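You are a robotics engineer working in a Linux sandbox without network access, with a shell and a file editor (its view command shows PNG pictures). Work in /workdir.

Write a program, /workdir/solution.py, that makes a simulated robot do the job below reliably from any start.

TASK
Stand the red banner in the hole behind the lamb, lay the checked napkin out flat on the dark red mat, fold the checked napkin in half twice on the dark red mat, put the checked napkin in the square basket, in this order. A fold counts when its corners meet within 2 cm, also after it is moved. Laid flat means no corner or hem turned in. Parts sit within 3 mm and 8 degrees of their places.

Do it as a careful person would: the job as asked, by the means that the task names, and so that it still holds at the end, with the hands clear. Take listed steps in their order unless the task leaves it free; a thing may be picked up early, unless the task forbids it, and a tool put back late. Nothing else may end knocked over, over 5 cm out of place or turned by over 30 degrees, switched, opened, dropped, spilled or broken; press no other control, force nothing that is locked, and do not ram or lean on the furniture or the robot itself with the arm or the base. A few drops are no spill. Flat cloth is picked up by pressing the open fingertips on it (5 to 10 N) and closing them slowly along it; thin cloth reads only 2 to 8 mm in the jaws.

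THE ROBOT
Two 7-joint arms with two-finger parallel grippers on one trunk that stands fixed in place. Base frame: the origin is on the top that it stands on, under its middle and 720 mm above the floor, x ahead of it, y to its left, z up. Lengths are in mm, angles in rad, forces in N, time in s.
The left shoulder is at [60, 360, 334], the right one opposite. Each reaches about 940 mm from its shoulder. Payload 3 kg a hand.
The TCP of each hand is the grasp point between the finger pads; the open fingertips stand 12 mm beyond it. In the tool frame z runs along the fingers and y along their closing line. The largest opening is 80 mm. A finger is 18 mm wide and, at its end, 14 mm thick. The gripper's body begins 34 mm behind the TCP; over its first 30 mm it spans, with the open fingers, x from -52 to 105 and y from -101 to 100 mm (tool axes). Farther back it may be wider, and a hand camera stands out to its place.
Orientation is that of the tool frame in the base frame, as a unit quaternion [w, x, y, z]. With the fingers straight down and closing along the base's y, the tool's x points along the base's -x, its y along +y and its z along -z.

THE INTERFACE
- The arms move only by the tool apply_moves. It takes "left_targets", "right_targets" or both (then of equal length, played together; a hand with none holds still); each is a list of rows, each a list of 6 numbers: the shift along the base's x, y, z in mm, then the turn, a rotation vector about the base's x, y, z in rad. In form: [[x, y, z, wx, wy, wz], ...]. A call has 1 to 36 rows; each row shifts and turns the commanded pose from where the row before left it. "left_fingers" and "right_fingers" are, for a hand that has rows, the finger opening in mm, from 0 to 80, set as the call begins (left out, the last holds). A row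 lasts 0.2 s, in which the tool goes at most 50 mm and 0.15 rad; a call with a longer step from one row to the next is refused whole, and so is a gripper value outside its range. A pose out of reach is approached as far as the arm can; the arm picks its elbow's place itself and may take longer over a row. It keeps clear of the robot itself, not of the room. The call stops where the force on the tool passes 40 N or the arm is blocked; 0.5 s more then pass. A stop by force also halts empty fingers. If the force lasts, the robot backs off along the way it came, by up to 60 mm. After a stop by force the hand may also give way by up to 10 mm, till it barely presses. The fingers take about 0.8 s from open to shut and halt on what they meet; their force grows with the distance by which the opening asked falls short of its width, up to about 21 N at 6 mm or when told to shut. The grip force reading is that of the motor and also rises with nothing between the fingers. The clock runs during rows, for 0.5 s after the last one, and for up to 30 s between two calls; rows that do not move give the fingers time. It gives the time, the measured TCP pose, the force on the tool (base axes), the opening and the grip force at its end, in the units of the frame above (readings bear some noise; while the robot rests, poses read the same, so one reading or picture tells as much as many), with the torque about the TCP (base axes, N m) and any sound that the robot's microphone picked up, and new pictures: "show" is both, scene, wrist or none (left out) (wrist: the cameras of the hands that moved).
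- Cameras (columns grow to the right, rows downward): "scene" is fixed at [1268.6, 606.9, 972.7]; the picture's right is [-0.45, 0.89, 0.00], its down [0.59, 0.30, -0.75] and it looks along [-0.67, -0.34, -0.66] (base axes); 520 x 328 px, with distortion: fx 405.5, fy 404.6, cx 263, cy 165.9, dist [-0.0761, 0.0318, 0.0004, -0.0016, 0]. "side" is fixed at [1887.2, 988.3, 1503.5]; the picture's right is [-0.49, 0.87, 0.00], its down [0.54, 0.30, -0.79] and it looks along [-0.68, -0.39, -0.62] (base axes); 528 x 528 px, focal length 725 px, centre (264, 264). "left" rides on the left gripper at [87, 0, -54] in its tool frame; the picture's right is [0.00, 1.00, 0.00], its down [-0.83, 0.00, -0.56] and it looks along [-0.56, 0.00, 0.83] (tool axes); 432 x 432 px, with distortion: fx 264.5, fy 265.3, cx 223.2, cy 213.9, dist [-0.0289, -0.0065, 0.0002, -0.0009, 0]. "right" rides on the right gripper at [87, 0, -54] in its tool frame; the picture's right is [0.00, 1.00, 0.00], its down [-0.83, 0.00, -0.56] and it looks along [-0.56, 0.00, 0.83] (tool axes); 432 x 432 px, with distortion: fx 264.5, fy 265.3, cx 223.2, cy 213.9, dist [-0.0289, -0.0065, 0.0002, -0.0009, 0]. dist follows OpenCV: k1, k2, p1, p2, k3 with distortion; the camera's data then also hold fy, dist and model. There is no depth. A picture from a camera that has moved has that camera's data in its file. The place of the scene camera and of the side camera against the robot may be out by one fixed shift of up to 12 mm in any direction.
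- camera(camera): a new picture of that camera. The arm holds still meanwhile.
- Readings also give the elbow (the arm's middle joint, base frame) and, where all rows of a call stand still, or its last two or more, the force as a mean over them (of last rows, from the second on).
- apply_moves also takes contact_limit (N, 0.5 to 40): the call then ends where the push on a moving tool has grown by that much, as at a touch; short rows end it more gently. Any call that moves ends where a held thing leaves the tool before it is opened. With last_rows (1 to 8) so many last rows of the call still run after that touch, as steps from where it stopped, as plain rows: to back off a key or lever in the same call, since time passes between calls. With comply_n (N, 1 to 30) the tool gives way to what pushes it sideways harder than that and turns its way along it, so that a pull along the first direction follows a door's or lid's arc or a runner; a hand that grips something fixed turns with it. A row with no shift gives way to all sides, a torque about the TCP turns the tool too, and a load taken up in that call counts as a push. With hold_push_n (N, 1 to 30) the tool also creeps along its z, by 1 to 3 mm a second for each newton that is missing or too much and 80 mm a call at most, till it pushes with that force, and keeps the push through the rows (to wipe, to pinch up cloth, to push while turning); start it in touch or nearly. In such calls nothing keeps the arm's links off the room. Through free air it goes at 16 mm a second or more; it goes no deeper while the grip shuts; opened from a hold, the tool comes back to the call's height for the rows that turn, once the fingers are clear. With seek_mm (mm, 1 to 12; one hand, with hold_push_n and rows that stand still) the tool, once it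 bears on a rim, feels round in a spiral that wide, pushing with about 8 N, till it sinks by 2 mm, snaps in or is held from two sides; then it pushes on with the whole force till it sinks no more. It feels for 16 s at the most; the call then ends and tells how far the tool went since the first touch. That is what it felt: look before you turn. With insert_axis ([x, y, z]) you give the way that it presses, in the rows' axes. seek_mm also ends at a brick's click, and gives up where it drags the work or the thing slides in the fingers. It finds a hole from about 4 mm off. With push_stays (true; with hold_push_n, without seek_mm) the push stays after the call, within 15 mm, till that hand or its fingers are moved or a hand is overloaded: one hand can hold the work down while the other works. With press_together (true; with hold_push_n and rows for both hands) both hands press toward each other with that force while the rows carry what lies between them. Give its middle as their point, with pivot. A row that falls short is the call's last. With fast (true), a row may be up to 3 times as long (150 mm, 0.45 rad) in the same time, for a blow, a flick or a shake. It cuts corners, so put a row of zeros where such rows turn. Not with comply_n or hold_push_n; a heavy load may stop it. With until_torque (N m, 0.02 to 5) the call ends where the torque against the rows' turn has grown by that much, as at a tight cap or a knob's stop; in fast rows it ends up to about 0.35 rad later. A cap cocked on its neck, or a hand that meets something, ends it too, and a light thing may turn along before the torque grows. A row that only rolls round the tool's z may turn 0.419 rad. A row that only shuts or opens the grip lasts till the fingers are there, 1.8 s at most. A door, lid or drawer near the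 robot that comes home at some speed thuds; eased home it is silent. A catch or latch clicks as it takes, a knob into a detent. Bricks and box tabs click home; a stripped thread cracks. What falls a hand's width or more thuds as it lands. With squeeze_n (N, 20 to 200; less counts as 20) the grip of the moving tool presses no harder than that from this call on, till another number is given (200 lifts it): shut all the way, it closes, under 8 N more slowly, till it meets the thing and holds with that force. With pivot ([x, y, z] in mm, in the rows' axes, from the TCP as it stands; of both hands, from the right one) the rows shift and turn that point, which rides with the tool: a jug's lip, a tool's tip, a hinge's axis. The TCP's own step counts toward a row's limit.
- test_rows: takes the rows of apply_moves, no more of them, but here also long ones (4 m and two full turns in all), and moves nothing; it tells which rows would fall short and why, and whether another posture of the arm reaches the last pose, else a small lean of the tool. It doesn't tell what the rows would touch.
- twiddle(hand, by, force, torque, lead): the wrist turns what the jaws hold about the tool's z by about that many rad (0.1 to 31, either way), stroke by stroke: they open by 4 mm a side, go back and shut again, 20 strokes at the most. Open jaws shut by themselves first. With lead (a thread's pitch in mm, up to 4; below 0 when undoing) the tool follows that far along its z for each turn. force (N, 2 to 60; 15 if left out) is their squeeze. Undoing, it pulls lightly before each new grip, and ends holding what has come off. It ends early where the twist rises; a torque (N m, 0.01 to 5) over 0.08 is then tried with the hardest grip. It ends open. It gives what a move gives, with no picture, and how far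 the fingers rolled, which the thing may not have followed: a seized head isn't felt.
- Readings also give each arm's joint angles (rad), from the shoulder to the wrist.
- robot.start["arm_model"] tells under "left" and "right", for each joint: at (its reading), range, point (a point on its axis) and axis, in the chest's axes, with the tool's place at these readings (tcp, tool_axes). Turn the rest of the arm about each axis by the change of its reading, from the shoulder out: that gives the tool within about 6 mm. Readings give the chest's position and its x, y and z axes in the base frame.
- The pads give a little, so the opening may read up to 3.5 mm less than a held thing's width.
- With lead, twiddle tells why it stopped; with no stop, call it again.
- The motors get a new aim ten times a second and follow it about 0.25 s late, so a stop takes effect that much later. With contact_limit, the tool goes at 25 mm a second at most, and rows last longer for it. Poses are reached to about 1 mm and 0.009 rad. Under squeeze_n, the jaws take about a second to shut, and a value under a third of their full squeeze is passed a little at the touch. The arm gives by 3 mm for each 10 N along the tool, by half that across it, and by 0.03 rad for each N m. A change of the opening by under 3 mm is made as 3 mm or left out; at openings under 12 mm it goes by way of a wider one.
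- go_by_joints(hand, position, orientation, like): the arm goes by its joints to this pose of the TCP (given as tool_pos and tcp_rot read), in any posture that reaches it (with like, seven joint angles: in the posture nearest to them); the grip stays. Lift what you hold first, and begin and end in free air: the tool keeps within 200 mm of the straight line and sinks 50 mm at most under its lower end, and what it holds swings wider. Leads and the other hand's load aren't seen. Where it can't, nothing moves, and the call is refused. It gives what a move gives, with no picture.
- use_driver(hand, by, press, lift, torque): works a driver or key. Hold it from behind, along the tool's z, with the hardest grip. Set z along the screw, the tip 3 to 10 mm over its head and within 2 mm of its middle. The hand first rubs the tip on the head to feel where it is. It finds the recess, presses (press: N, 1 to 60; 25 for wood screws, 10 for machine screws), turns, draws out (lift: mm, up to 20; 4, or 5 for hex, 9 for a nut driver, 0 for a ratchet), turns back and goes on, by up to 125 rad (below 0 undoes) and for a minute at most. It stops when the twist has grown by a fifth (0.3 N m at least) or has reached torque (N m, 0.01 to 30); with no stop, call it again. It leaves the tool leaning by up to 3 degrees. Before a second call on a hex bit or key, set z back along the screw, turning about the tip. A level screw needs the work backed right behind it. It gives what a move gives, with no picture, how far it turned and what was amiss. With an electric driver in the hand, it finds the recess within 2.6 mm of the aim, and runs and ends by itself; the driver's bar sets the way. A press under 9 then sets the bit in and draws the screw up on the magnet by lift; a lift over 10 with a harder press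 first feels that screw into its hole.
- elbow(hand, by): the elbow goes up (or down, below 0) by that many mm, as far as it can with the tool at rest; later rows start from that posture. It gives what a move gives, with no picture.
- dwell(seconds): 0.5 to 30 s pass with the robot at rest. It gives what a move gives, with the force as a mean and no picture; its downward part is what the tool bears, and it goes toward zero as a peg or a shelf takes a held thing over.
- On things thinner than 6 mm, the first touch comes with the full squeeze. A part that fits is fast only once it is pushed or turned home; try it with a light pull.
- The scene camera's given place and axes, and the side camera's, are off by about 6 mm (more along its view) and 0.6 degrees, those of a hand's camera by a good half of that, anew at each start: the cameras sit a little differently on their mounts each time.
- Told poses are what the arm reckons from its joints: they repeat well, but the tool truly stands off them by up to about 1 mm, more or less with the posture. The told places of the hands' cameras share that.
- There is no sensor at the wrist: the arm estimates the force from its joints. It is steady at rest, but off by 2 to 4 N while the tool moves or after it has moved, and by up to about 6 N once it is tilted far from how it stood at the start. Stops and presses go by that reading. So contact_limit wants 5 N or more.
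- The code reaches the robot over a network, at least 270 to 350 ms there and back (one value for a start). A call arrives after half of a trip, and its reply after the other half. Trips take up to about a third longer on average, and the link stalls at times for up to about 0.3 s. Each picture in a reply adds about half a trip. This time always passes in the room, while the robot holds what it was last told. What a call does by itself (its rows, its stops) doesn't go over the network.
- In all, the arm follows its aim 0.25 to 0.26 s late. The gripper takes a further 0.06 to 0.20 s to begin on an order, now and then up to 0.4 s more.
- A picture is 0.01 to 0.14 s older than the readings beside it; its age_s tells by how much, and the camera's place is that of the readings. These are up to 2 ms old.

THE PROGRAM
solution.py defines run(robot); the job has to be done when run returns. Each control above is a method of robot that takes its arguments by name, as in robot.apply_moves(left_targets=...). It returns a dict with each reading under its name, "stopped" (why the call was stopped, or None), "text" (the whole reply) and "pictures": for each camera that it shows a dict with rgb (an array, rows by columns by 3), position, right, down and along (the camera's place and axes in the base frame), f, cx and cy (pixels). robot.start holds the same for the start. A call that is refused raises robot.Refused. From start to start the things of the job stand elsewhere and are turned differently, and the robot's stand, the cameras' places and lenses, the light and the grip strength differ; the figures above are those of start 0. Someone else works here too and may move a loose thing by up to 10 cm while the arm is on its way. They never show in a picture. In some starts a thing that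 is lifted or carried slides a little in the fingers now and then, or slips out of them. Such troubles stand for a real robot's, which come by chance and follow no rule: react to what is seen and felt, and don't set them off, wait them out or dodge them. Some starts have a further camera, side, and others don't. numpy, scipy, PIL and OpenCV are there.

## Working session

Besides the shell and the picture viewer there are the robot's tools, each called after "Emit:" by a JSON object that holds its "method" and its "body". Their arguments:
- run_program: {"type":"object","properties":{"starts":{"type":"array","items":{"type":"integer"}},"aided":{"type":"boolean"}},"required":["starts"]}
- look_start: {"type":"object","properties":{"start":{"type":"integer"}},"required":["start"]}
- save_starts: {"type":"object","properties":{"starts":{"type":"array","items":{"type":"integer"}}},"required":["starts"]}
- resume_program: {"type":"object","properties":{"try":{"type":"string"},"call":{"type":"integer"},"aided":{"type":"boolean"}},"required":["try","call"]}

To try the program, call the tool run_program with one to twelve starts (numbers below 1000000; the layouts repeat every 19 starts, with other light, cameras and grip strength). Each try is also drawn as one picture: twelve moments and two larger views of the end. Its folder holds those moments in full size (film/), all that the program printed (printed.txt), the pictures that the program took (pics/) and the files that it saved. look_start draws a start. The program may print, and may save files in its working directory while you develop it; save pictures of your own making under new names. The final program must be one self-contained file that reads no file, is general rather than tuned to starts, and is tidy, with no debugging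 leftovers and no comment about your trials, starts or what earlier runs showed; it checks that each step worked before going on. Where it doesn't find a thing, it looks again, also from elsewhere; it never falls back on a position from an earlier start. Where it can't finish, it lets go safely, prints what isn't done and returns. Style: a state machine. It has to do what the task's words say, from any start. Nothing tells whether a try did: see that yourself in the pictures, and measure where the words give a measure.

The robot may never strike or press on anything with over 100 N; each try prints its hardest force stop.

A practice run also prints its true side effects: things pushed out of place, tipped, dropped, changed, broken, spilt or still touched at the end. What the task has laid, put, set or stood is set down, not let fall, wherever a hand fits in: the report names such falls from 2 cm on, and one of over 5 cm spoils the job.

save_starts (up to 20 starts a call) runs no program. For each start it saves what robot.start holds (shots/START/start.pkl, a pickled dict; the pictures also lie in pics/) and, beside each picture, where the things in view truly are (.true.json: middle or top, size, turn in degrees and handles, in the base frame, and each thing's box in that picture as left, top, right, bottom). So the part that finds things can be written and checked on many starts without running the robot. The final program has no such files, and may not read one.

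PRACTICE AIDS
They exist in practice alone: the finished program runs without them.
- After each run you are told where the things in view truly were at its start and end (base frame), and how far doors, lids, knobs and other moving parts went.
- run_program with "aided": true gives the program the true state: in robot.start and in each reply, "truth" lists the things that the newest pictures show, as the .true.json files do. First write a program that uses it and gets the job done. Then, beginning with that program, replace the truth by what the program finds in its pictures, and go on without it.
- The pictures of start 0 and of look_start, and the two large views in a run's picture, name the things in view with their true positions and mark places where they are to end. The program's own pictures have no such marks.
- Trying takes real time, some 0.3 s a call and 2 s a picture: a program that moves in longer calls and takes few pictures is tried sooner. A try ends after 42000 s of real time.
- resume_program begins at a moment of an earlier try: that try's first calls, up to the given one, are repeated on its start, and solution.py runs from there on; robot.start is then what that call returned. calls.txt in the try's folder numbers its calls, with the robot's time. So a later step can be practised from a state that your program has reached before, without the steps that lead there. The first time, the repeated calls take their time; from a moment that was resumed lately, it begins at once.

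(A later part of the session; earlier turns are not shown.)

Emit:
{"method": "resume_program", "body": {"try": "123_start218", "call": 85, "aided": true}}

```text
start 218: the program ran to its end; ended at 433 s after 60 calls; force stops 0; side effects: none; picture: runs/129_start218/film.png
truly, at the start (base frame, mm): plaster lamb middle [278.0, 445.0, 40.0], turned 171.0 degrees; easter banner middle [438.0, 410.0, 73.0], turned -93.0 degrees; checked napkin middle [599.0, 522.0, 11.0], its own corners [[504.0, 640.0, 1.0], [507.0, 424.0, 1.0], [690.0, 392.0, 1.0], [683.0, 627.0, 1.0]], 48% lying open; dark red mat top [394.0, 48.0, 4.0], turned -92.0 degrees; square basket top [361.0, 613.0, 5.0], turned -90.0 degrees; dark red mat middle [394.0, 48.0, 2.0], turned -92.0 degrees; banner block middle [439.0, 437.0, 12.0], turned -93.0 degrees; square basket middle [361.0, 613.0, 15.0], turned -90.0 degrees
truly, at the end (base frame, mm): plaster lamb middle [278.0, 445.0, 40.0], turned 171.0 degrees; easter banner middle [348.0, 448.0, 71.0], turned 20.0 degrees; checked napkin middle [583.0, 76.0, 10.0], its own corners [[484.0, 29.0, 5.0], [503.0, 17.0, 11.0], [508.0, 16.0, 10.0], [497.0, 22.0, 6.0]], 26% lying open; dark red mat top [394.0, 48.0, 4.0], turned -92.0 degrees; square basket top [361.0, 613.0, 5.0], turned -90.0 degrees; small t-shirt middle [369.0, -384.0, 52.0], its own corners (two of the hem, then the upper outer ends) [[479.0, -359.0, 55.0], [476.0, -434.0, 49.0], [397.0, -451.0, 51.0], [400.0, -321.0, 52.0]], the middle of its top edge [480.0, -382.0, 51.0], 29% lying open; dark red mat middle [394.0, 48.0, 2.0], turned -92.0 degrees; folded t-shirt middle [376.0, -382.0, 31.0], turned -89.0 degrees; folded t-shirt middle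 [387.0, -389.0, 10.0], turned -91.0 degrees
start Q28 c1=355,-92,10 top36  (-7,-17,0)(-9,-26,6)(-5,-19,5) [159. 171.]
{'dr': 24, 'zr': 24, 'lift': 86} g2.2= g3.6= Ul Q27 c1=419,-65,11 top24  (1,-15,1)(1,-27,6)(1,-21,6) [173. 154.]
{'dr': 28} g3.6= g6.5= Ul Ur Q27 c1=475,-30,11 top29  (4,-14,1)(8,-26,6)(6,-21,6) [173. 155.]
{'dr': 21, 'br': 2} g2.2= g3.6= Q27 c1=503,17,11 top35  (4,-14,1)(8,-26,5)(5,-22,6) [166. 153.]
t=432 real 356
```

```bash
cd /workdir; ls; ls dev | head -100; wc -l src/*; cat src/a_core.py
```

```text
__pycache__
dev
mk.sh
pics
runs
shots
solution.py
src
start0
tmp
b2.py
base.py
bias.py
bl.py
cam.py
cs.py
e1.py
e10.py
e11.py
e12.py
e13.py
e14.py
e15.py
e16.py
e17.py
e18.py
e19.py
e2.py
e20.py
e21.py
e22.py
e23.py
e24.py
e25.py
e26.py
e27.py
e28.py
e29.py
e3.py
e4.py
e5.py
e6.py
e7.py
e8.py
e9.py
ed.py
f2.py
film.py
fl.py
fm.py
fs.py
fz.py
hf.py
hv.py
iv.py
ivs.sh
jj.py
k.py
kin.py
l2.sh
lg.sh
lib.py
ln.py
log.py
lr.py
lr2.py
ls.py
mont.py
ph.py
pk.py
pp.py
qv.py
res.py
rp.py
sc.py
sets.py
st.py
summ.py
t1.py
t2.py
t3.py
t4.py
t5.py
t6.py
t7.py
tb.sh
tw.py
wp.py
wr.py
ws.sh
x.py
x1.py
x10.py
x11.py
x12.py
x13.py
x14.py
x15.py
x16.py
x17.py
x18.py
x19.py
x2.py
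x20.py
x21.py
x22.py
x23.py
x24.py
x25.py
x26.py
  260 src/a_core.py
  339 src/b_vision.py
  152 src/c_cloth.py
  590 src/d_job.py
 1341 total
"""Stand the banner behind the lamb, spread the napkin, fold it twice and put it in the basket.

A state machine: each state looks, acts, checks the outcome and names the next state.
All looking is done with the left hand's camera. Lengths are in mm, angles in degrees.
"""
from collections import Counter
from contextlib import suppress
from itertools import combinations, permutations

import cv2
import numpy as np
from scipy import ndimage
from scipy.spatial.transform import Rotation

LEFT, RIGHT = 'left', 'right'
BOTH = (LEFT, RIGHT)
UP = np.array([0.0, 0.0, 1.0])

# The robot
SHOULDER = {LEFT: np.array([60.0, 360.0]), RIGHT: np.array([60.0, -360.0])}
MIN_REACH, MAX_REACH = 300.0, 780.0       # from under the shoulder, with the fingers down
CAMERA_IN_TOOL = np.array([87.0, 0.0, -54.0])
CAMERA_TILT = 34.0                        # between the camera's view and the fingers
PADS_IN_TOOL = np.array([1.2, 0.0, 1.7])  # midway between the open pads' outlines
PADS_APART = 89.0
REST = {LEFT: np.array([520.0, 300.0, 320.0]), RIGHT: np.array([520.0, -480.0, 300.0])}
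RUNWAY, RUNWAY_START = 45.0, np.array([330.0, -240.0])   # the longest line that both hands reach side by side
TRAVEL_Z = 200.0                          # the fingers clear everything on the table

# The things
MAT_SIZE, MAT_TOP = (520.0, 600.0), 4.0
BASKET_SIDE, BASKET_WALL, BASKET_RIM, BASKET_FLOOR = 220.0, 7.0, 30.0, 5.0
HOLE_RADIUS, HOLE_TOP, HOLE_DEPTH = 4.6, 22.0, 17.0
POLE_RADIUS, POLE_LENGTH = 4.0, 131.0     # from the foot to the middle of the ball
BALL_RADIUS, BALL_HEIGHT = 5.0, 138.0
CROSS_OUT, CROSS_HEIGHT = 20.0, 111.0     # the flag's cross, out from under the ball
BLOCK_TOP, BLOCK_LEAN = 24.0, 3.5         # in its block the banner leans toward its flag
GRIP_BELOW_BALL, POLE_PITCH = 18.0, 20.0  # how the hand holds the pole
NAPKIN_SIDE, CLOTH = 300.0, 1.3


class Setback(Exception):
    """A step did not work as planned; the state machine decides how to go on."""


class Slipped(Setback):
    """The robot stopped because something left the fingers."""


# ---------------------------------------------------------------- geometry

def norm(v):
    return float(np.linalg.norm(v))


def unit(v):
    return np.asarray(v, float) / max(norm(v), 1e-9)


def at(p, z):
    """The point above or below p at height z."""
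    return np.array([p[0], p[1], z], float)


def heading(angle):
    return np.array([np.cos(np.radians(angle)), np.sin(np.radians(angle))])


def bearing(v):
    return float(np.degrees(np.arctan2(v[1], v[0])))


def nearest_turn(angle, near, period=360.0):
    return (angle - near + period / 2) % period - period / 2 + near


def angle_between(a, b):
    return float(np.degrees(np.arccos(np.clip(unit(a) @ unit(b), -1, 1))))


def resample(path, step):
    """Points along a path, a step apart."""
    run = np.r_[0, np.cumsum(np.linalg.norm(np.diff(path, axis=0), axis=1))]
    return np.stack([np.interp(np.arange(0, run[-1], step), run, c) for c in path.T], 1)


def turn_onto(a, b):
    """The smallest rotation that takes direction a to direction b."""
    axis = unit(np.cross(a, b))
    return Rotation.from_rotvec(axis * np.radians(angle_between(a, b))).as_matrix()


def tool(yaw=0.0, pitch=0.0, roll=0.0):
    """Fingers down and closing across the yaw's heading; pitch leans the wrist along it."""
    turn = Rotation.from_euler('ZYX', [yaw, pitch, roll], degrees=True).as_matrix()
    return turn @ np.diag([-1.0, 1.0, -1.0])


def easy_yaw(hand, place):
    """The middle of the yaws that a hand can take over a place."""
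    return bearing(place[:2] - SHOULDER[hand]) + (-45 if hand == LEFT else 45)


def reach(hand, place):
    return norm(place[:2] - SHOULDER[hand])


def within_reach(hand, place, least=MIN_REACH + 20, most=np.inf):
    """The nearest place that lies between those distances from a hand's shoulder."""
    return SHOULDER[hand] + np.clip(reach(hand, place), least, most) * unit(place[:2] - SHOULDER[hand])


def can_press(hand, place):
    """Close to its shoulder an arm does not press steadily."""
    return 460 < reach(hand, place) < MAX_REACH


# ---------------------------------------------------------------- arms

class Arms:
    """Moves the hands through absolute poses and keeps the latest readings."""

    MAX_ROWS, MAX_TURN = 36, 0.13

    def __init__(self, robot):
        self.robot = robot
        self.reply = robot.start
        self.aim = {}
        self.forget_aims(BOTH)

    def forget_aims(self, hands):
        self.aim.update({h: (self.position(h), self.rotation(h)) for h in hands})

    def position(self, hand):
        return np.array(self.reply[hand + '_tool_pos'], float)

    def rotation(self, hand):
        w, x, y, z = self.reply[hand + '_tcp_rot']
        return Rotation.from_quat([x, y, z, w]).as_matrix()

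    def opening(self, hand):
        return float(self.reply[hand + '_gripper_width'])

    def force(self, hand):
        return np.array(self.reply[hand + '_wrist_force'], float)

    def send(self, rows, fingers=None, **options):
        """One call of rows for each hand; raises Setback if it ends early."""
        for hand in rows:
            options[hand + '_targets'] = [[float(x) for x in row] for row in rows[hand]]
            if fingers is not None:
                options[hand + '_fingers'] = float(fingers)
        try:
            self.reply = self.robot.apply_moves(**options)
        except self.robot.Refused as refusal:
            self.forget_aims(rows)
            raise Setback(f'a move was refused: {refusal}') from None
        if self.reply['stopped']:
            self.forget_aims(rows)
            kind = Slipped if 'left the tool' in self.reply['stopped'] else Setback
            raise kind(self.reply['stopped'].split(';')[0])

    def follow(self, paths, step=45.0, fingers=None, picture=False, slack=12.0):
        """Lead each hand through its (position, rotation) waypoints; None keeps the last one.

        step is the length of a row: one number, or one for each waypoint.
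        """
        aim = {h: self.aim[h] for h in paths}
        rows = {h: [] for h in paths}
        legs = list(zip(*paths.values()))
        for leg, length in zip(legs, np.broadcast_to(step, len(legs))):
            change = {}
            for hand, (p, r) in zip(paths, leg):
                p0, r0 = aim[hand]
                aim[hand] = (p0 if p is None else np.array(p, float), r0 if r is None else r)
                turn = Rotation.from_matrix(aim[hand][1] @ r0.T).as_rotvec()
                change[hand] = np.r_[aim[hand][0] - p0, turn]
            need = max(max(norm(c[:3]) / length, norm(c[3:]) / self.MAX_TURN) for c in change.values())
            count = max(1, int(np.ceil(need)))
            for hand in paths:
                rows[hand] += [change[hand] / count] * count
        total = len(next(iter(rows.values())))
        for first in range(0, total, self.MAX_ROWS):
            last = first + self.MAX_ROWS
            options = {'show': 'wrist'} if picture and last >= total else {}
            self.send({h: r[first:last] for h, r in rows.items()}, None if first else fingers, **options)
        self.aim.update(aim)
        for hand, (p, r) in aim.items():
            askew = Rotation.from_matrix(r @ self.rotation(hand).T).magnitude()
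            if norm(p - self.position(hand)) > slack or askew > 0.1:
                self.forget_aims(paths)
                raise Setback(f'the {hand} hand fell short of its aim')

    def go(self, hand, position=None, rotation=None, **options):
        self.follow({hand: [(position, rotation)]}, **options)

    def shift(self, shifts, **options):
        self.follow({h: [(self.aim[h][0] + d, None)] for h, d in shifts.items()}, **options)

    def rise(self, hands, z, **options):
        """Bring those of the hands that are lower up to z."""
        low = [h for h in hands if self.aim[h][0][2] < z - 1]
        if low:
            self.follow({h: [(at(self.aim[h][0], np.clip(45, self.aim[h][0][2], z)), None),
                             (at(within_reach(h, self.aim[h][0]), z), None)] for h in low}, **options)

    def travel(self, hand, position, rotation, **options):
        """Go to a pose over the top of everything on the table, turning the way the wrist can."""
        poses = self.aim[hand], (position, rotation)
        here, there = (p if p[2] > TRAVEL_Z else at(within_reach(hand, p), TRAVEL_Z) for p, _ in poses)
        yaws = [nearest_turn(bearing(r[:, 1]) - 90, easy_yaw(hand, p)) for p, r in poses]
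        midway = [((here + there) / 2, tool(np.mean(yaws)))] if np.ptp(yaws) > 150 else []
        self.follow({hand: [(here, None), *midway, (there, rotation), (position, None), (None, None)]}, **options)

    def untwist(self, hand):
        """Bring an arm that has begun to wind itself up back to its plain posture."""
        joints = self.reply[hand + '_joint angles']
        if abs(joints[2]) > 0.58 or abs(joints[6] + np.pi / 4) > 2.7:
            with suppress(Setback):
                self.rise([hand], 300)
            plain = np.multiply(self.robot.start[hand + '_joint angles'], (0, 1, 0, 1, 0, 1, 0))
            with suppress(self.robot.Refused):
                self.reply = self.robot.go_by_joints(hand=hand, position=REST[hand].tolist(),
                                                     orientation=[0, 0, 1, 0], like=plain.tolist())
            self.forget_aims([hand])

    def set_fingers(self, hands, opening):
        self.send({h: [np.zeros(6)] for h in hands}, opening)

    def move_jaws(self, shifts, opening):
        """Bring the fingers to an opening in steps while each hand shifts, so that one fingertip can stand still."""
        now = max(self.opening(h) for h in shifts)
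        steps = max(1, int(abs(opening - now) / 11.5))
        for width in np.linspace(now, opening, steps + 1)[1:]:
            with suppress(Slipped):
                self.follow({h: [(self.aim[h][0] + d / steps, None), (None, None)] for h, d in shifts.items()},
                            fingers=width)


class Ridge:
    """Both hands, back to back, with a ridge of cloth between them; turn is the bearing from left to right."""

    def __init__(self, arms, length, turn, pitch):
        self.arms, self.length, self.turn, self.pitch = arms, length, turn, pitch

    def _follow(self, stages, **options):
        self.arms.follow({hand: [(at(middle - (self.length / 2 + 1) * heading(turn + back), z),
                                  tool(turn + back, self.pitch)) for middle, z, turn in stages]
                          for hand, back in zip(BOTH, (0, 180))}, **options)

    def lead(self, origin, facing, waypoints, **options):
        """Lead the ridge's middle through waypoints: how far from the origin toward facing, and how high."""
        self._follow([(origin + ahead * heading(facing), z, self.turn) for ahead, z in waypoints], **options)

    def swing(self, place, z, turn, **options):
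        """Carry the ridge to a place and turn it on the way, keeping its length."""
        middle = np.mean([self.arms.aim[hand][0][:2] for hand in BOTH], 0)
        stages = zip(np.linspace(middle, place, 5)[1:], np.linspace(self.turn, turn, 5)[1:])
        self.turn = turn
        self._follow([(point, z, turn) for point, turn in stages] + [(place, z, turn)] * 4, **options)
```

```bash
cd /workdir; cat src/d_job.py | head -420
```

```text
# ---------------------------------------------------------------- the job

class Job:
    """The state machine. Each state is a method that returns the next state, or None at the end."""

    STEPS = ('stand the banner in the hole behind the lamb', 'lay the napkin out flat on the mat',
             'fold the napkin in half', 'fold the napkin in half again', 'put the napkin in the basket')
    VISITS = {'survey': 2, 'find_banner': 6, 'take_banner': 5, 'plant_banner': 5, 'inspect_napkin': 14, 'inspect_basket': 12}

    def __init__(self, robot):
        self.arms = Arms(robot)
        self.white = None
        self.mount_error = np.zeros(3)
        self.mat = self.basket = self.home = self.block = self.hole = self.ball = self.flag = self.napkin = None
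        self.trailing = 0.0
        self.steps_done = 0
        self.visits = Counter()
        self.history = ['start']

    def run(self, state=None):
        state, setbacks = state or self.survey, 0
        while state:
            name = state.__name__
            self.visits[name] += 1
            self.history.append(name)
            if self.visits[name] > self.VISITS.get(name, 5) or setbacks > 3:
                print(f'Giving up: {name} does not succeed.')
                break
            try:
                state, setbacks = state(), 0
            except Setback as setback:
                print(f'{name}: {setback}')
                self.let_go()
                setbacks += 1
                state = self.survey if name == 'survey' else self.inspect_basket if self.steps_done > 3 else self.inspect_napkin if self.steps_done else self.find_banner
        for step in self.STEPS[self.steps_done:]:
            print(f'Not done: {step}.')

    def let_go(self):
        """Set down what the hands hold and take them clear."""
        arms = self.arms
        shut = [h for h in BOTH if arms.opening(h) < 15]
        with suppress(Setback):
            if self.steps_done and shut and all(self.mat.holds(arms.position(h)[:2]) for h in shut):
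                arms.follow({h: [(at(arms.position(h), min(arms.position(h)[2], 45)), None)] for h in shut}, step=20)
        for opening, height in ((44, 90), (80, TRAVEL_Z)):
            with suppress(Setback):
                arms.set_fingers(BOTH, opening)
            with suppress(Setback):
                arms.rise(BOTH, height)
        for hand in BOTH:
            arms.untwist(hand)

    # ---- looking

    def view(self):
        return View(self.arms.reply, self.white, self.mount_error)

    def look_from(self, camera, yaw, pitch):
        rotation = tool(yaw, pitch)
        self.arms.travel(LEFT, camera - rotation @ CAMERA_IN_TOOL, rotation, fingers=80, picture=True)
        return self.view()

    def look_down(self, place, height, yaw=0.0, pitch=CAMERA_TILT):
        return self.look_from(at(place, height), yaw, pitch)

    def look_aslant(self, point, distance, yaw):
        tilt = np.radians(CAMERA_TILT)
        return self.look_from(point + distance * at(-np.sin(tilt) * heading(yaw), np.cos(tilt)), yaw, 0)

    def search(self, what, find, first=None):
        """Look over the table from one place after another until find succeeds."""
        middle = -150.0 if self.mat is None else self.mat.centre[1]
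        places = [(440, middle + 480), (540, middle + 380), (420, middle + 250), (420, middle + 60), (400, middle + 600)]
        for place in ([] if first is None else [within_reach(LEFT, first, 0, 520)]) + places:
            found = find(self.look_down(place, 520))
            if found is not None:
                return found
        raise Setback(f'{what} is not to be seen')

    def rest_right_arm(self):
        if norm(self.arms.aim[RIGHT][0] - REST[RIGHT]) > 20:
            self.arms.travel(RIGHT, REST[RIGHT], tool())
        for hand in BOTH:
            self.arms.untwist(hand)

    def survey(self):
        """Learn the light, the mat's place and how the camera sits on the hand."""
        self.rest_right_arm()
        self.white = np.ones(3)
        self.white = self.search('the table', table_colour)
        mat = find_mat(self.view()) or self.search('the mat', find_mat)
        place = np.array([mat.centre[0], mat.corners()[:, 1].max() - MAT_SIZE[1] / 2])
        for aside in (80, 20, -40):
            error = find_mount_error(self.look_down(place + (-20, aside), 220))
            if error is not None:
                self.mount_error = self.mount_error + error
                break
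        else:
            raise Setback('the finger pads do not show against the mat')
        for height in (520, 570):
            self.mat = find_mat(self.look_down(place + (0, 40), height))
            if self.mat and np.abs(self.mat.size - MAT_SIZE).max() < 40:
                return self.find_banner
            place = self.mat.centre if self.mat else place
        raise Setback('the mat does not show whole')

    # ---- the banner

    def outward(self, place):
        return bearing(place[:2] - SHOULDER[LEFT])

    def locate_hole(self, lamb):
        for turn, out in ((0, 50), (-40, 90), (30, 20)):
            yaw = self.outward(lamb)
            hole = find_hole(self.look_down(lamb[:2] + out * heading(yaw), 290, yaw + turn))
            if hole is not None:
                return hole
        raise Setback('the hole behind the lamb is not to be seen')

    def locate_upright_banner(self, place):
        """The ball and the flag's bearing of a banner that stands at about this place, or None."""
        views = []
        for turn in (20, -50, -90, 55):
            views.append(self.look_near(at(place, CROSS_HEIGHT), self.outward(place) + turn))
            ball = find_ball(views, place)
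            flag = None if ball is None else find_flag(views, ball)
            if flag is not None:
                return ball, flag
        return None

    def look_near(self, point, yaw):
        return self.look_from(point + at(-90 * heading(yaw), 180), yaw, 15)

    def find_banner(self):
        lamb = self.search('the lamb', find_lamb)
        self.block = find_block(self.view())
        if self.block is None:
            self.block = self.search("the banner's block", find_block)
        self.hole = self.locate_hole(lamb)
        found = self.locate_upright_banner(self.block)
        if found is None:
            raise Setback('the banner does not stand in its block')
        self.ball, self.flag = found
        return self.take_banner

    def take_banner(self):
        """Grip the pole just under its ball, the flag between the fingers, and draw it out."""
        arms = self.arms
        yaw = nearest_turn(self.flag, self.outward(self.ball) - 45, 180)
        axis = unit(at(np.tan(np.radians(BLOCK_LEAN)) * heading(self.flag), 1))
        rotation = turn_onto(UP, axis) @ tool(yaw, POLE_PITCH)
        arms.travel(LEFT, self.ball + 40 * axis, rotation, fingers=44, picture=True)
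        view = self.view()
        spots = yellow_spots(view, self.ball, self.ball[2], 6)
        if not spots:
            raise Setback('the banner is no longer where it was')
        ball = view.on_level(spots[0], self.ball[2])
        arms.follow({LEFT: [(ball - GRIP_BELOW_BALL * axis, None), (None, None)]}, step=15, picture=True)
        view = self.view()
        seen = find_held_ball(view)
        if seen is None or norm(seen - view.pixel(ball)) > 25:
            raise Setback('the banner is not between the fingers')
        arms.set_fingers([LEFT], 0)
        if not 5 < arms.opening(LEFT) < 12:
            raise Setback('the fingers did not close on the pole')
        arms.shift({LEFT: 60 * axis}, step=10)
        return self.plant_banner

    def plant_banner(self):
        """Bring the pole's foot over the hole by sight and lower it until it bears."""
        arms = self.arms
        rotation = tool(self.outward(self.hole), POLE_PITCH)
        hover = at(self.hole, HOLE_TOP + POLE_LENGTH - GRIP_BELOW_BALL + 42)
        arms.follow({LEFT: [(hover + 6 * UP, rotation), (hover, None), (None, None)]}, step=30, picture=True)
        for _ in range(6):
            view = self.view()
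            pole, hole = find_held_pole(view), find_hole(view)
            if pole is None or hole is None:
                raise Setback('the pole or the hole does not show')
            self.hole = hole
            foot, axis = pole
            if angle_between(axis, UP) > 3 or norm((hole - foot)[:2]) > 8:
                turn = turn_onto(axis, UP)
                arms.follow({LEFT: [(hole + 42 * UP + turn @ (view.tool_position - foot), turn @ view.tool_rotation),
                                    (None, None)]}, step=15, picture=True)
                continue
            arms.shift({LEFT: hole + 5 * UP - foot}, step=10)
            sunk = self.lower_until_touch(HOLE_DEPTH + 9) - 5
            if sunk > HOLE_DEPTH - 6:
                arms.shift({LEFT: 2 * UP})
                arms.set_fingers([LEFT], 44)
                arms.shift({LEFT: 60 * UP}, step=15)
                return self.check_banner
            arms.follow({LEFT: [(view.tool_position, None), (None, None)]}, step=10, picture=True)
        raise Setback('the pole does not go into the hole')

    def lower_until_touch(self, depth):
        """Lower the left hand slowly until it meets something; returns how far it went."""
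        top = self.arms.position(LEFT)[2]
        try:
            self.arms.send({LEFT: [[0, 0, -depth / 30, 0, 0, 0]] * 30}, contact_limit=7)
        except Setback:
            pass
        position, rotation = self.arms.aim[LEFT]
        self.arms.aim[LEFT] = (at(position, self.arms.position(LEFT)[2]), rotation)
        return top - self.arms.position(LEFT)[2]

    def check_banner(self):
        found = self.locate_upright_banner(self.hole)
        if found is None or angle_between(found[0] - self.hole + HOLE_DEPTH * UP, UP) > 8:
            raise Setback('the banner does not stand in the hole')
        self.ball = found[0]
        self.steps_done = 1
        return self.inspect_napkin

    # ---- the napkin

    def locate_napkin(self):
        def from_afar(view):
            return find_napkin(view, [self.mat], MAT_TOP, 440, 2)

        napkin = self.napkin
        for attempt in range(4):
            if napkin is None:
                napkin = self.search('the napkin', from_afar)
            place, size = (napkin.box.centre, norm(napkin.box.size)) if isinstance(napkin, Napkin) else napkin
            height = np.clip(0.9 * size + 60 * attempt, 290, 480)
            view = self.look_down(within_reach(LEFT, place - (25 * attempt, 0), 0, 660), height, 0, 18)
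            napkin = find_napkin(view, [self.mat, self.basket], MAT_TOP + CLOTH)
            if napkin and napkin.whole and norm(napkin.box.centre - place) < 90:
                return napkin
        raise Setback('the napkin does not show whole')

    def work_place(self):
        """Where on the mat both arms reach well."""
        x, y = self.mat.centre
        return np.array([np.clip(465, x - 75, x + 75), np.clip(-30, y - 110, y + 110)])

    def inspect_napkin(self):
        self.rest_right_arm()
        napkin = self.napkin = self.locate_napkin()
        self.steps_done, reached = 1, self.steps_done
        if not self.mat.holds(napkin.outline, 60):
            return self.shake_out_napkin if self.visits['fetch_napkin'] > 1 or self.basket else self.fetch_napkin
        last = self.history[-2]
        if last == 'spread_napkin' and napkin.share > 0.78 and napkin.side(self.trailing + 180).in_reach():
            return self.smooth_napkin
        if self.mat.holds(napkin.outline):
            if napkin.is_flat():
                self.steps_done = 2
                return self.fold_once
            if reached >= 2 and napkin.is_folded(1):
                self.steps_done = 3
                return self.fold_again
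            if reached >= 3 and napkin.is_folded(2):
                self.steps_done = 4
                return self.nip_corners
        if last == 'smooth_napkin' and napkin.share > 0.92 and napkin.bluntest_corner().blunt > 7:
            return self.stroke_corner
        if napkin.best_hem(self.trailing) and self.history[-6:].count('spread_napkin') < 3:
            return self.spread_napkin
        if napkin.diagonal() and self.history[-2:].count('open_napkin') == 0:
            return self.open_napkin
        return self.shake_out_napkin

    def press(self, poses, opening, level=MAT_TOP + CLOTH, depth=2.0):
        """Set the open fingertips on cloth whose top lies at that level; the arm gives by depth."""
        arms, paths, touch = self.arms, {}, {}
        for hand, (place, rotation) in poses.items():
            if norm(arms.aim[hand][0] - at(place, 50)) > 120:
                arms.travel(hand, at(place, TRAVEL_Z), rotation, fingers=opening)
        arms.follow({h: [(at(place, level + 45), rotation)] * 3 for h, (place, rotation) in poses.items()}, fingers=opening)
        arms.forget_aims(poses)
        for hand, (place, rotation) in poses.items():
            z = touch[hand] = level + 0.3 - min(rotation[2] @ (x, 0, 12) for x in (-9, 9))
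            paths[hand] = [(at(place, z + above), rotation) for above in (8, 3, -depth, -depth)]
        try:
            arms.follow(paths, step=[16, 2.5, 0.8, 1])
        except Setback:
            if any(norm(arms.position(h) - at(poses[h][0], touch[h])) > 3 for h in poses):
                raise

    def pinch(self, poses, opening, level=MAT_TOP + CLOTH, depth=2.0):
        """Press the open fingertips on the cloth and shut them along it."""
        arms = self.arms
        self.press(poses, opening, level, depth)
        tremor = [[0.02 * (-1) ** i, 0, 0, 0, 0, 0] for i in range(6)]
        try:
            arms.send({h: tremor for h in poses}, 0)
        except Setback:
            arms.set_fingers(poses, 0)

    def check_holding(self, hands):
        for hand in hands:
            if self.arms.opening(hand) < 1.2:
                raise Setback(f'the {hand} hand holds no cloth')

    def pinch_ridge(self, grips, opening):
        """Pinch up a ridge between two grips and lift it a little; over a short ridge the wrists lean apart."""
        grips = deal(grips)
        across = grips[RIGHT][0] - grips[LEFT][0]
        pitch = np.interp(norm(across), (120, 215, 280), (-23, -16, 0))
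        self.pinch({hand: (place, tool(nearest_turn(bearing(closing) + 90, bearing(across) + turn, 180), pitch))
                    for turn, (hand, (place, closing)) in zip((0, 180), grips.items())}, opening)
        self.arms.rise(BOTH, 34, step=8)
        self.check_holding(BOTH)
        return Ridge(self.arms, norm(across), bearing(across), pitch)

    def ground(self, place):
        """The height of what the napkin lies on at a place."""
        if self.basket and self.basket.holds(place):
            return BASKET_FLOOR + MAT_TOP * self.mat.holds(self.basket.centre)
        return MAT_TOP * self.mat.holds(place, 20)

    def gather(self, place, rotation, opening=80):
        """Shut the left hand's fingers on a corner from both sides, which takes all its layers."""
        self.pinch({LEFT: (place, rotation)}, opening, self.ground(place), depth=PAR('gd',0.7) if can_press(LEFT, place) else -0.3)

    def fetch_napkin(self):
        """Draw the napkin over the mat by one corner, which opens the hems that trail."""
        arms, napkin = self.arms, self.napkin
        corner = napkin.corner_toward(heading(-45))
        place = corner.point + 38 * corner.ahead + 20 * corner.behind
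        level = self.ground(place) + CLOTH
        self.pinch({LEFT: (place, tool(nearest_turn(bearing(corner.ahead) - 90, -30, 180)))}, 50, level)
        arms.rise([LEFT], 50, step=10)
        self.check_holding([LEFT])
        y = self.mat.centre[1]
        arms.follow({LEFT: [((640, y + 200, 50), None), ((520, y + 20, 50), tool(-30)),
                            ((370, y - 90, 45), tool(-50)), ((380, y - 83, 22), None)]}, step=25)
        arms.set_fingers([LEFT], 30)
        self.napkin, self.trailing = (np.array([480, y + 50]), 450), 0
        return self.inspect_napkin

    def fingers_fit(self, corner):
        """Whether the open left hand can stand over a corner, clear of the basket's rim and the banner."""
        place = corner.point + 30 * corner.inward
        tips = [place + a * corner.inward + b * left_of(corner.inward) for a in (-12, 12) for b in (-54, 0, 54)]
        on_rim = self.basket and any(self.basket.holds(t, 6) for t in tips) and not self.basket.holds(tips, -10)
        return not on_rim and MIN_REACH + 20 < reach(LEFT, place) < MAX_REACH and norm(place - self.hole[:2]) > 150

    def shake_out_napkin(self):
        """Let the napkin hang from one corner and lay it out lengthwise, which shows the opposite corner."""
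        arms, napkin = self.arms, self.napkin
        corners = list(filter(self.fingers_fit, napkin.corners()))
        corners = corners or list(filter(self.fingers_fit, map(napkin.corner_toward, heading(np.arange(8) * 45).T)))
        if not corners:
            raise Setback('no corner of the napkin can be reached')
        corner = min(corners, key=lambda c: c.inward @ heading(self.trailing) - 2 * can_press(LEFT, c.point))
        self.trailing += 100
        place = corner.point + 34 * corner.inward
        yaw = nearest_turn(bearing(corner.inward), easy_yaw(LEFT, place), 180)
        if can_press(LEFT, place):
            self.pinch({LEFT: (place, tool(yaw))}, 40, self.ground(place) + CLOTH)
        else:
            self.gather(corner.point + 26 * corner.inward, tool(yaw))
        arms.rise([LEFT], 50, step=10)
        self.check_holding([LEFT])
        y = max(-230, self.mat.centre[1] - 170)
        arms.follow({LEFT: [(at(place, 430), None), ((620, max(place[1], y + 280), 430), tool(-60)),
                            ((660, y + 580, 430), None), (None, None)]}, step=25)
        self.check_holding([LEFT])
        path = (660, 540, 380), (620, 300, 110), (570, 150, 45), (520, 0, 45), (523, 8, 24)
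        arms.follow({LEFT: [((x, y + ahead, z), None) for x, ahead, z in path]}, step=25)
        arms.set_fingers([LEFT], 50)
        self.napkin, self.trailing = (np.array([560, y + 170]), 450), 80
        return self.inspect_napkin

    def open_napkin(self):
        """Hang the napkin from two opposite corners and lay it down as a triangle, which shows two hems."""
        ridge = self.pinch_ridge(self.napkin.diagonal(), 44)
        place = self.work_place()
        ridge.turn = -90
        self.lay_doubled(ridge, place - (70, 20), 0, 212)
        self.napkin, self.trailing = (place + (50, -20), 470), 180
        return self.inspect_napkin

    def spread_napkin(self):
        """Hang the napkin from the two corners of one hem and draw it out over the mat."""
        arms, hem = self.arms, self.napkin.best_hem(self.trailing)
        ridge = self.pinch_ridge(hem.corner_grips(), 47)
        ridge.turn, facing = (-90, 0) if nearest_turn(hem.facing - ridge.turn, 0) > 0 else (0, -90)
        place = self.work_place()
        ridge.lead(place, facing, [(-30, 200), (-170, 310), (-170, 310)], step=25)
        self.check_holding(BOTH)
        ridge.lead(place, facing, [(-170, 270), (-125, 225), (45, 75), (108, 36), (98, 25), (100, 20), (100, 16), (112, 16)],
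                   step=[20, 20, 20, 20, 4, 2, 0.8, 4])
        arms.move_jaws({h: at(38 * heading(facing), 0) for h in BOTH}, 66)
        arms.rise(BOTH, TRAVEL_Z, step=25)
        self.napkin, self.trailing = (place, 425), facing + 180
        return self.inspect_napkin

    def smooth_napkin(self):
        """Set a fingertip on each corner of the hem that was laid last, and draw the cloth taut."""
        facing = self.trailing + 180
        hem = self.napkin.side(facing)
        slack = [max(NAPKIN_SIDE - self.napkin.side(facing + turn).length, 0) for turn in (-90, 90)]
        strokes = [(length + PAR('so',10)) * heading(self.napkin.box.facing(facing)) + apart * hem.along
                   for length, apart in zip(slack, (-PAR('sa',6), PAR('sa',6)))]
        grips = deal([(*grip, stroke) for grip, stroke in zip(hem.corner_grips(PAR('sd',-12)), strokes)])
        across = bearing(grips[RIGHT][0] - grips[LEFT][0])
        self.press({hand: (grips[hand][0], tool(across + turn)) for hand, turn in zip(BOTH, (0, 180))}, 30)
        self.arms.shift({hand: at(grips[hand][2], 0) for hand in BOTH}, step=2)
        self.arms.rise(BOTH, TRAVEL_Z, step=25)
        return self.inspect_napkin

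    def stroke_corner(self):
        """Brush a corner that stands up or is turned in outward with the shut fingers."""
        corner = self.napkin.bluntest_corner()
        stroke = [at(corner.ideal + inset * corner.inward, z) for inset, z in ((55, 26), (50, 21), (10, 21), (10, 60))]
        self.arms.travel(RIGHT, at(stroke[0], 50), tool(90, -15), fingers=0)
        self.arms.follow({RIGHT: [(point, None) for point in stroke]}, step=4)
        return self.inspect_napkin

    def lay_doubled(self, ridge, start, facing, drop=150.0):
        """Lift a ridge till both halves hang free, and lay them down together from start on."""
        self.arms.rise(BOTH, drop + 20, step=18)
```

```bash
cd /workdir; sed -n 418,600p src/d_job.py
```

```text
    def lay_doubled(self, ridge, start, facing, drop=150.0):
        """Lift a ridge till both halves hang free, and lay them down together from start on."""
        self.arms.rise(BOTH, drop + 20, step=18)
        ridge.swing(start, drop + 20, nearest_turn(facing + 90, -45, 180), step=20)
        self.check_holding(BOTH)
        descent = drop * np.array([(0.07, 1.03), (0.47, 0.88), (0.8, 0.67), (1.1, 0.39)])
        ridge.lead(start, facing, [*descent, (drop + 45, 30), (drop + 65, 24), (drop + 75, 22)], step=[14] * 6 + [4])
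        self.arms.move_jaws({h: at(10 * heading(facing), 0) for h in BOTH}, 28)
        self.arms.rise(BOTH, TRAVEL_Z, step=25)

    def fold_once(self):
        """Lift the napkin by the middles of two opposite hems and lay it down doubled."""
        ridge = self.pinch_ridge([self.napkin.side(facing).middle_grip(12) for facing in (0, 180)], 43)
        place = self.work_place()
        self.lay_doubled(ridge, place + (0, 145), -90)
        self.napkin, self.trailing = (place, 410), 90
        return self.inspect_napkin

    def fold_again(self):
        """Lift the strip by the middles of its long sides and lay it down doubled."""
        hems = self.napkin.side(90)
        grip, _ = hems.middle_grip(PAR('il',4), PAR('ol',2))
        opposite = grip + PAR('len',124) * left_of(hems.along) - PAR('on',1) * hems.along
        ridge = self.pinch_ridge([(grip, hems.along), (opposite, hems.along)], 46)
        start = self.mat.nearest(RUNWAY_START, -45)
        self.lay_doubled(ridge, start, RUNWAY)
        self.napkin, self.trailing = (start + 160 * heading(RUNWAY), 220), RUNWAY + 135
        return self.inspect_napkin

    def look_at_tips(self, place, course):
        """The tips that show from close by at the corner which points along course."""
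        rotation = tool(course + 180, 20)
        self.arms.travel(LEFT, at(place, 150) - rotation @ CAMERA_IN_TOOL, rotation, fingers=80, picture=True)
        napkin = find_napkin(self.view(), [self.mat, self.basket], self.ground(place) + 2 * CLOTH, 120, 0.5)
        if napkin is None:
            raise Setback("the napkin's corners are not where they were")
        PAR('s%d=' % np.ptp(napkin.tips(course) @ heading(course + 90)) + _short(), 0)
        return napkin.tips(course)

    def nip_corners(self):
        """Push the tips of the four corners onto one another from both sides."""
        course = self.napkin.box.facing(RUNWAY) + 135
        axes = np.array([heading(course), heading(course + 90)])
        ahead, aside = (self.look_at_tips(self.napkin.corner_toward(axes[0]).point, course) @ axes.T).T
        line = min(ahead.max() - 8, ahead.min() - 2)
        left, right = max(aside + ahead - line), min(aside - ahead + line)
        place, widest = (line, (left + right) / 2) @ axes, 70
        if self.basket and self.basket.holds(place):
            place = self.basket.nearest(place, -42)
            room = BASKET_SIDE / 2 - np.abs(self.basket.axes @ (place - self.basket.centre)).max()
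            widest = min(46 + 2.8 * (room - 42), widest)
        if np.ptp(aside) > PAR('nip', 12):
            self.pinch({LEFT: (place, tool(course + 180, 5))}, np.clip(left - right + 14, 46, widest), self.ground(place), depth=-0.3)
            with suppress(Slipped):
                self.arms.set_fingers([LEFT], 30)
            self.arms.go(LEFT, at(place, 52), step=15)
            self.look_at_tips(place, course)
        return self.inspect_basket

    # ---- the basket

    def locate_basket(self):
        self.rest_right_arm()
        self.basket = self.search('the basket', find_basket, self.basket and self.basket.centre - (40, 0))
        self.home = self.home or self.basket
        block = find_block(self.view())
        if block is not None:
            self.block = block
        return self.basket

    def inspect_basket(self):
        basket = self.locate_basket()
        napkin = self.napkin = self.locate_napkin()
        if not napkin.is_folded(2):
            raise Setback('the napkin has come unfolded')
        if not basket.holds(napkin.outline, 0):
            goal, facing = self.berth()
            ready = norm(basket.centre - goal) < 12 and abs(basket.facing(facing) - facing) < 7
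            return self.draw_into_basket if ready or basket.holds(self.crease_root(), -10) else self.bring_basket
        if self.history[-2] == 'draw_into_basket':
            return self.nip_corners
        if norm(basket.centre - self.home.centre) > 25:
            return self.return_basket
        self.steps_done = 5
        return None

    def carry_basket(self, goal, facing):
        """Carry the basket by its far wall, just over the table and round the banner's block; facing is that wall's."""
        arms, start, home = self.arms, self.basket.centre, self.home

        def pose(centre, facing, level):
            grip = centre + (BASKET_SIDE - BASKET_WALL) / 2 * heading(facing)
            return at(grip, level + BASKET_RIM - 9), tool(facing - 90)

        stages = [(start, self.basket.facing(-22))]
        lane = np.clip(self.block[0] + 175, 620, 690)
        ends = np.clip([start[1], goal[1]], self.block[1] - 120, self.block[1] + 160)
        if np.ptp(ends) > 30:
            stages += [(np.array([lane, y]), home.yaw) for y in ends]
        stages += [(goal + 20 * (goal[1] < ends[1] < ends[0] - 30), facing), (goal, facing)]
        levels = [MAT_TOP * self.mat.holds(centre, 20) for centre in (start, goal)]
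        arms.travel(LEFT, *pose(*stages[0], levels[0] + 45), fingers=24)
        arms.go(LEFT, *pose(*stages[0], levels[0]), step=6)
        arms.set_fingers([LEFT], 0)
        if not 3 < arms.opening(LEFT) < 12:
            raise Setback("the fingers did not close on the basket's wall")
        path = [pose(*stage, MAT_TOP + 9) for stage in stages] + [pose(goal, facing, levels[1] + 0.5)] * 2
        try:
            arms.follow({LEFT: path}, step=[4] + [18] * (len(stages) - 1) + [3, 3])
        finally:
            facing = bearing(arms.rotation(LEFT)[:, 1])
            centre = arms.position(LEFT)[:2] - BASKET_SIDE / 2 * heading(facing)
            self.basket = Box(centre + BASKET_SIDE / np.sqrt(2) * heading(facing + np.arange(45, 360, 90)).T)
        arms.set_fingers([LEFT], 20)
        arms.rise([LEFT], 80, step=15)

    def crease_root(self):
        """The middle of the line on which the last crease stands."""
        return self.napkin.side(RUNWAY).middle_grip(18, PAR('rl', 8))[0]

    def berth(self):
        """The place for the basket just beyond the napkin's crease, and the bearing that leads into it."""
        facing = self.napkin.box.facing(RUNWAY)
        return self.crease_root() + (BASKET_SIDE / 2 + 62) * heading(facing), facing

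    def bring_basket(self):
        """Both hands cannot reach the basket where it stands, so bring it to the napkin."""
        goal, facing = self.berth()
        self.carry_basket(goal, facing - 90)
        return self.inspect_basket

    def grip_crease(self, ridge, root, facing):
        """The left hand lifts the end of the crease that stands open, so that the right hand can take the flat one."""
        arms, opening, ground = self.arms, 42, self.ground(root)
        ahead, aside = heading(facing), heading(facing + 90)
        places = {LEFT: root + (opening / 2 - PAR('bl', 13)) * ahead + PAR('sl', 66) * aside,
                  RIGHT: root + (opening / 2 - PAR('br', 8)) * ahead - PAR('sr', 60) * aside}
        for hand, yaw in zip(BOTH, (facing - 90, facing + 90)):
            arms.travel(hand, at(places[hand], TRAVEL_Z), tool(yaw, ridge.pitch), fingers=opening)
        arms.follow({hand: [(at(places[hand], ground + 55), None)] * 2 for hand in BOTH})
        for hand, draw, z in ((LEFT, 8, 18), (RIGHT, PAR('dr', 15), PAR('zr', 18))):
            arms.follow({hand: [(at(places[hand], ground + z), None)] * 2}, step=5)
            arms.move_jaws({hand: at(-draw * ahead, 0)}, 0)
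            PAR('g%.1f=' % arms.opening(hand), 0)
            self.check_holding([hand])
            arms.rise([hand], PAR('lift', 76), step=6)

    def draw_into_basket(self):
        """Held by both ends of its crease the napkin keeps its shape; draw it in over the rim that way."""
        arms, basket, root, facing = self.arms, self.basket, self.crease_root(), self.napkin.box.facing(RUNWAY)
        ridge = Ridge(arms, 124, facing - 90, -23)
        self.grip_crease(ridge, root, facing)
        facing = basket.facing(facing)
        ridge.turn, rim = facing - 90, basket.centre - BASKET_SIDE / 2 * heading(facing)
        end = BASKET_SIDE - BASKET_WALL - PAR('end', 38)
        path = [(ahead, z) for ahead, z in ((-32, 58), (40, 58), (100, 36), (end - 10, 29))
                if ahead > (root - rim) @ heading(facing)]
        ridge.lead(rim, facing, [*path, (end, 27)], step=[10] * len(path) + [4])
        arms.move_jaws({hand: 4 * UP for hand in BOTH}, 24)
        arms.rise(BOTH, TRAVEL_Z, step=25)
        self.napkin = (basket.centre, BASKET_SIDE)
        return self.inspect_basket

    def return_basket(self):
        try:
            self.carry_basket(self.home.centre, self.home.yaw)
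        finally:
            self.napkin = (self.basket.centre, BASKET_SIDE)
        return self.inspect_basket


def run(robot):
    Job(robot).run()
```

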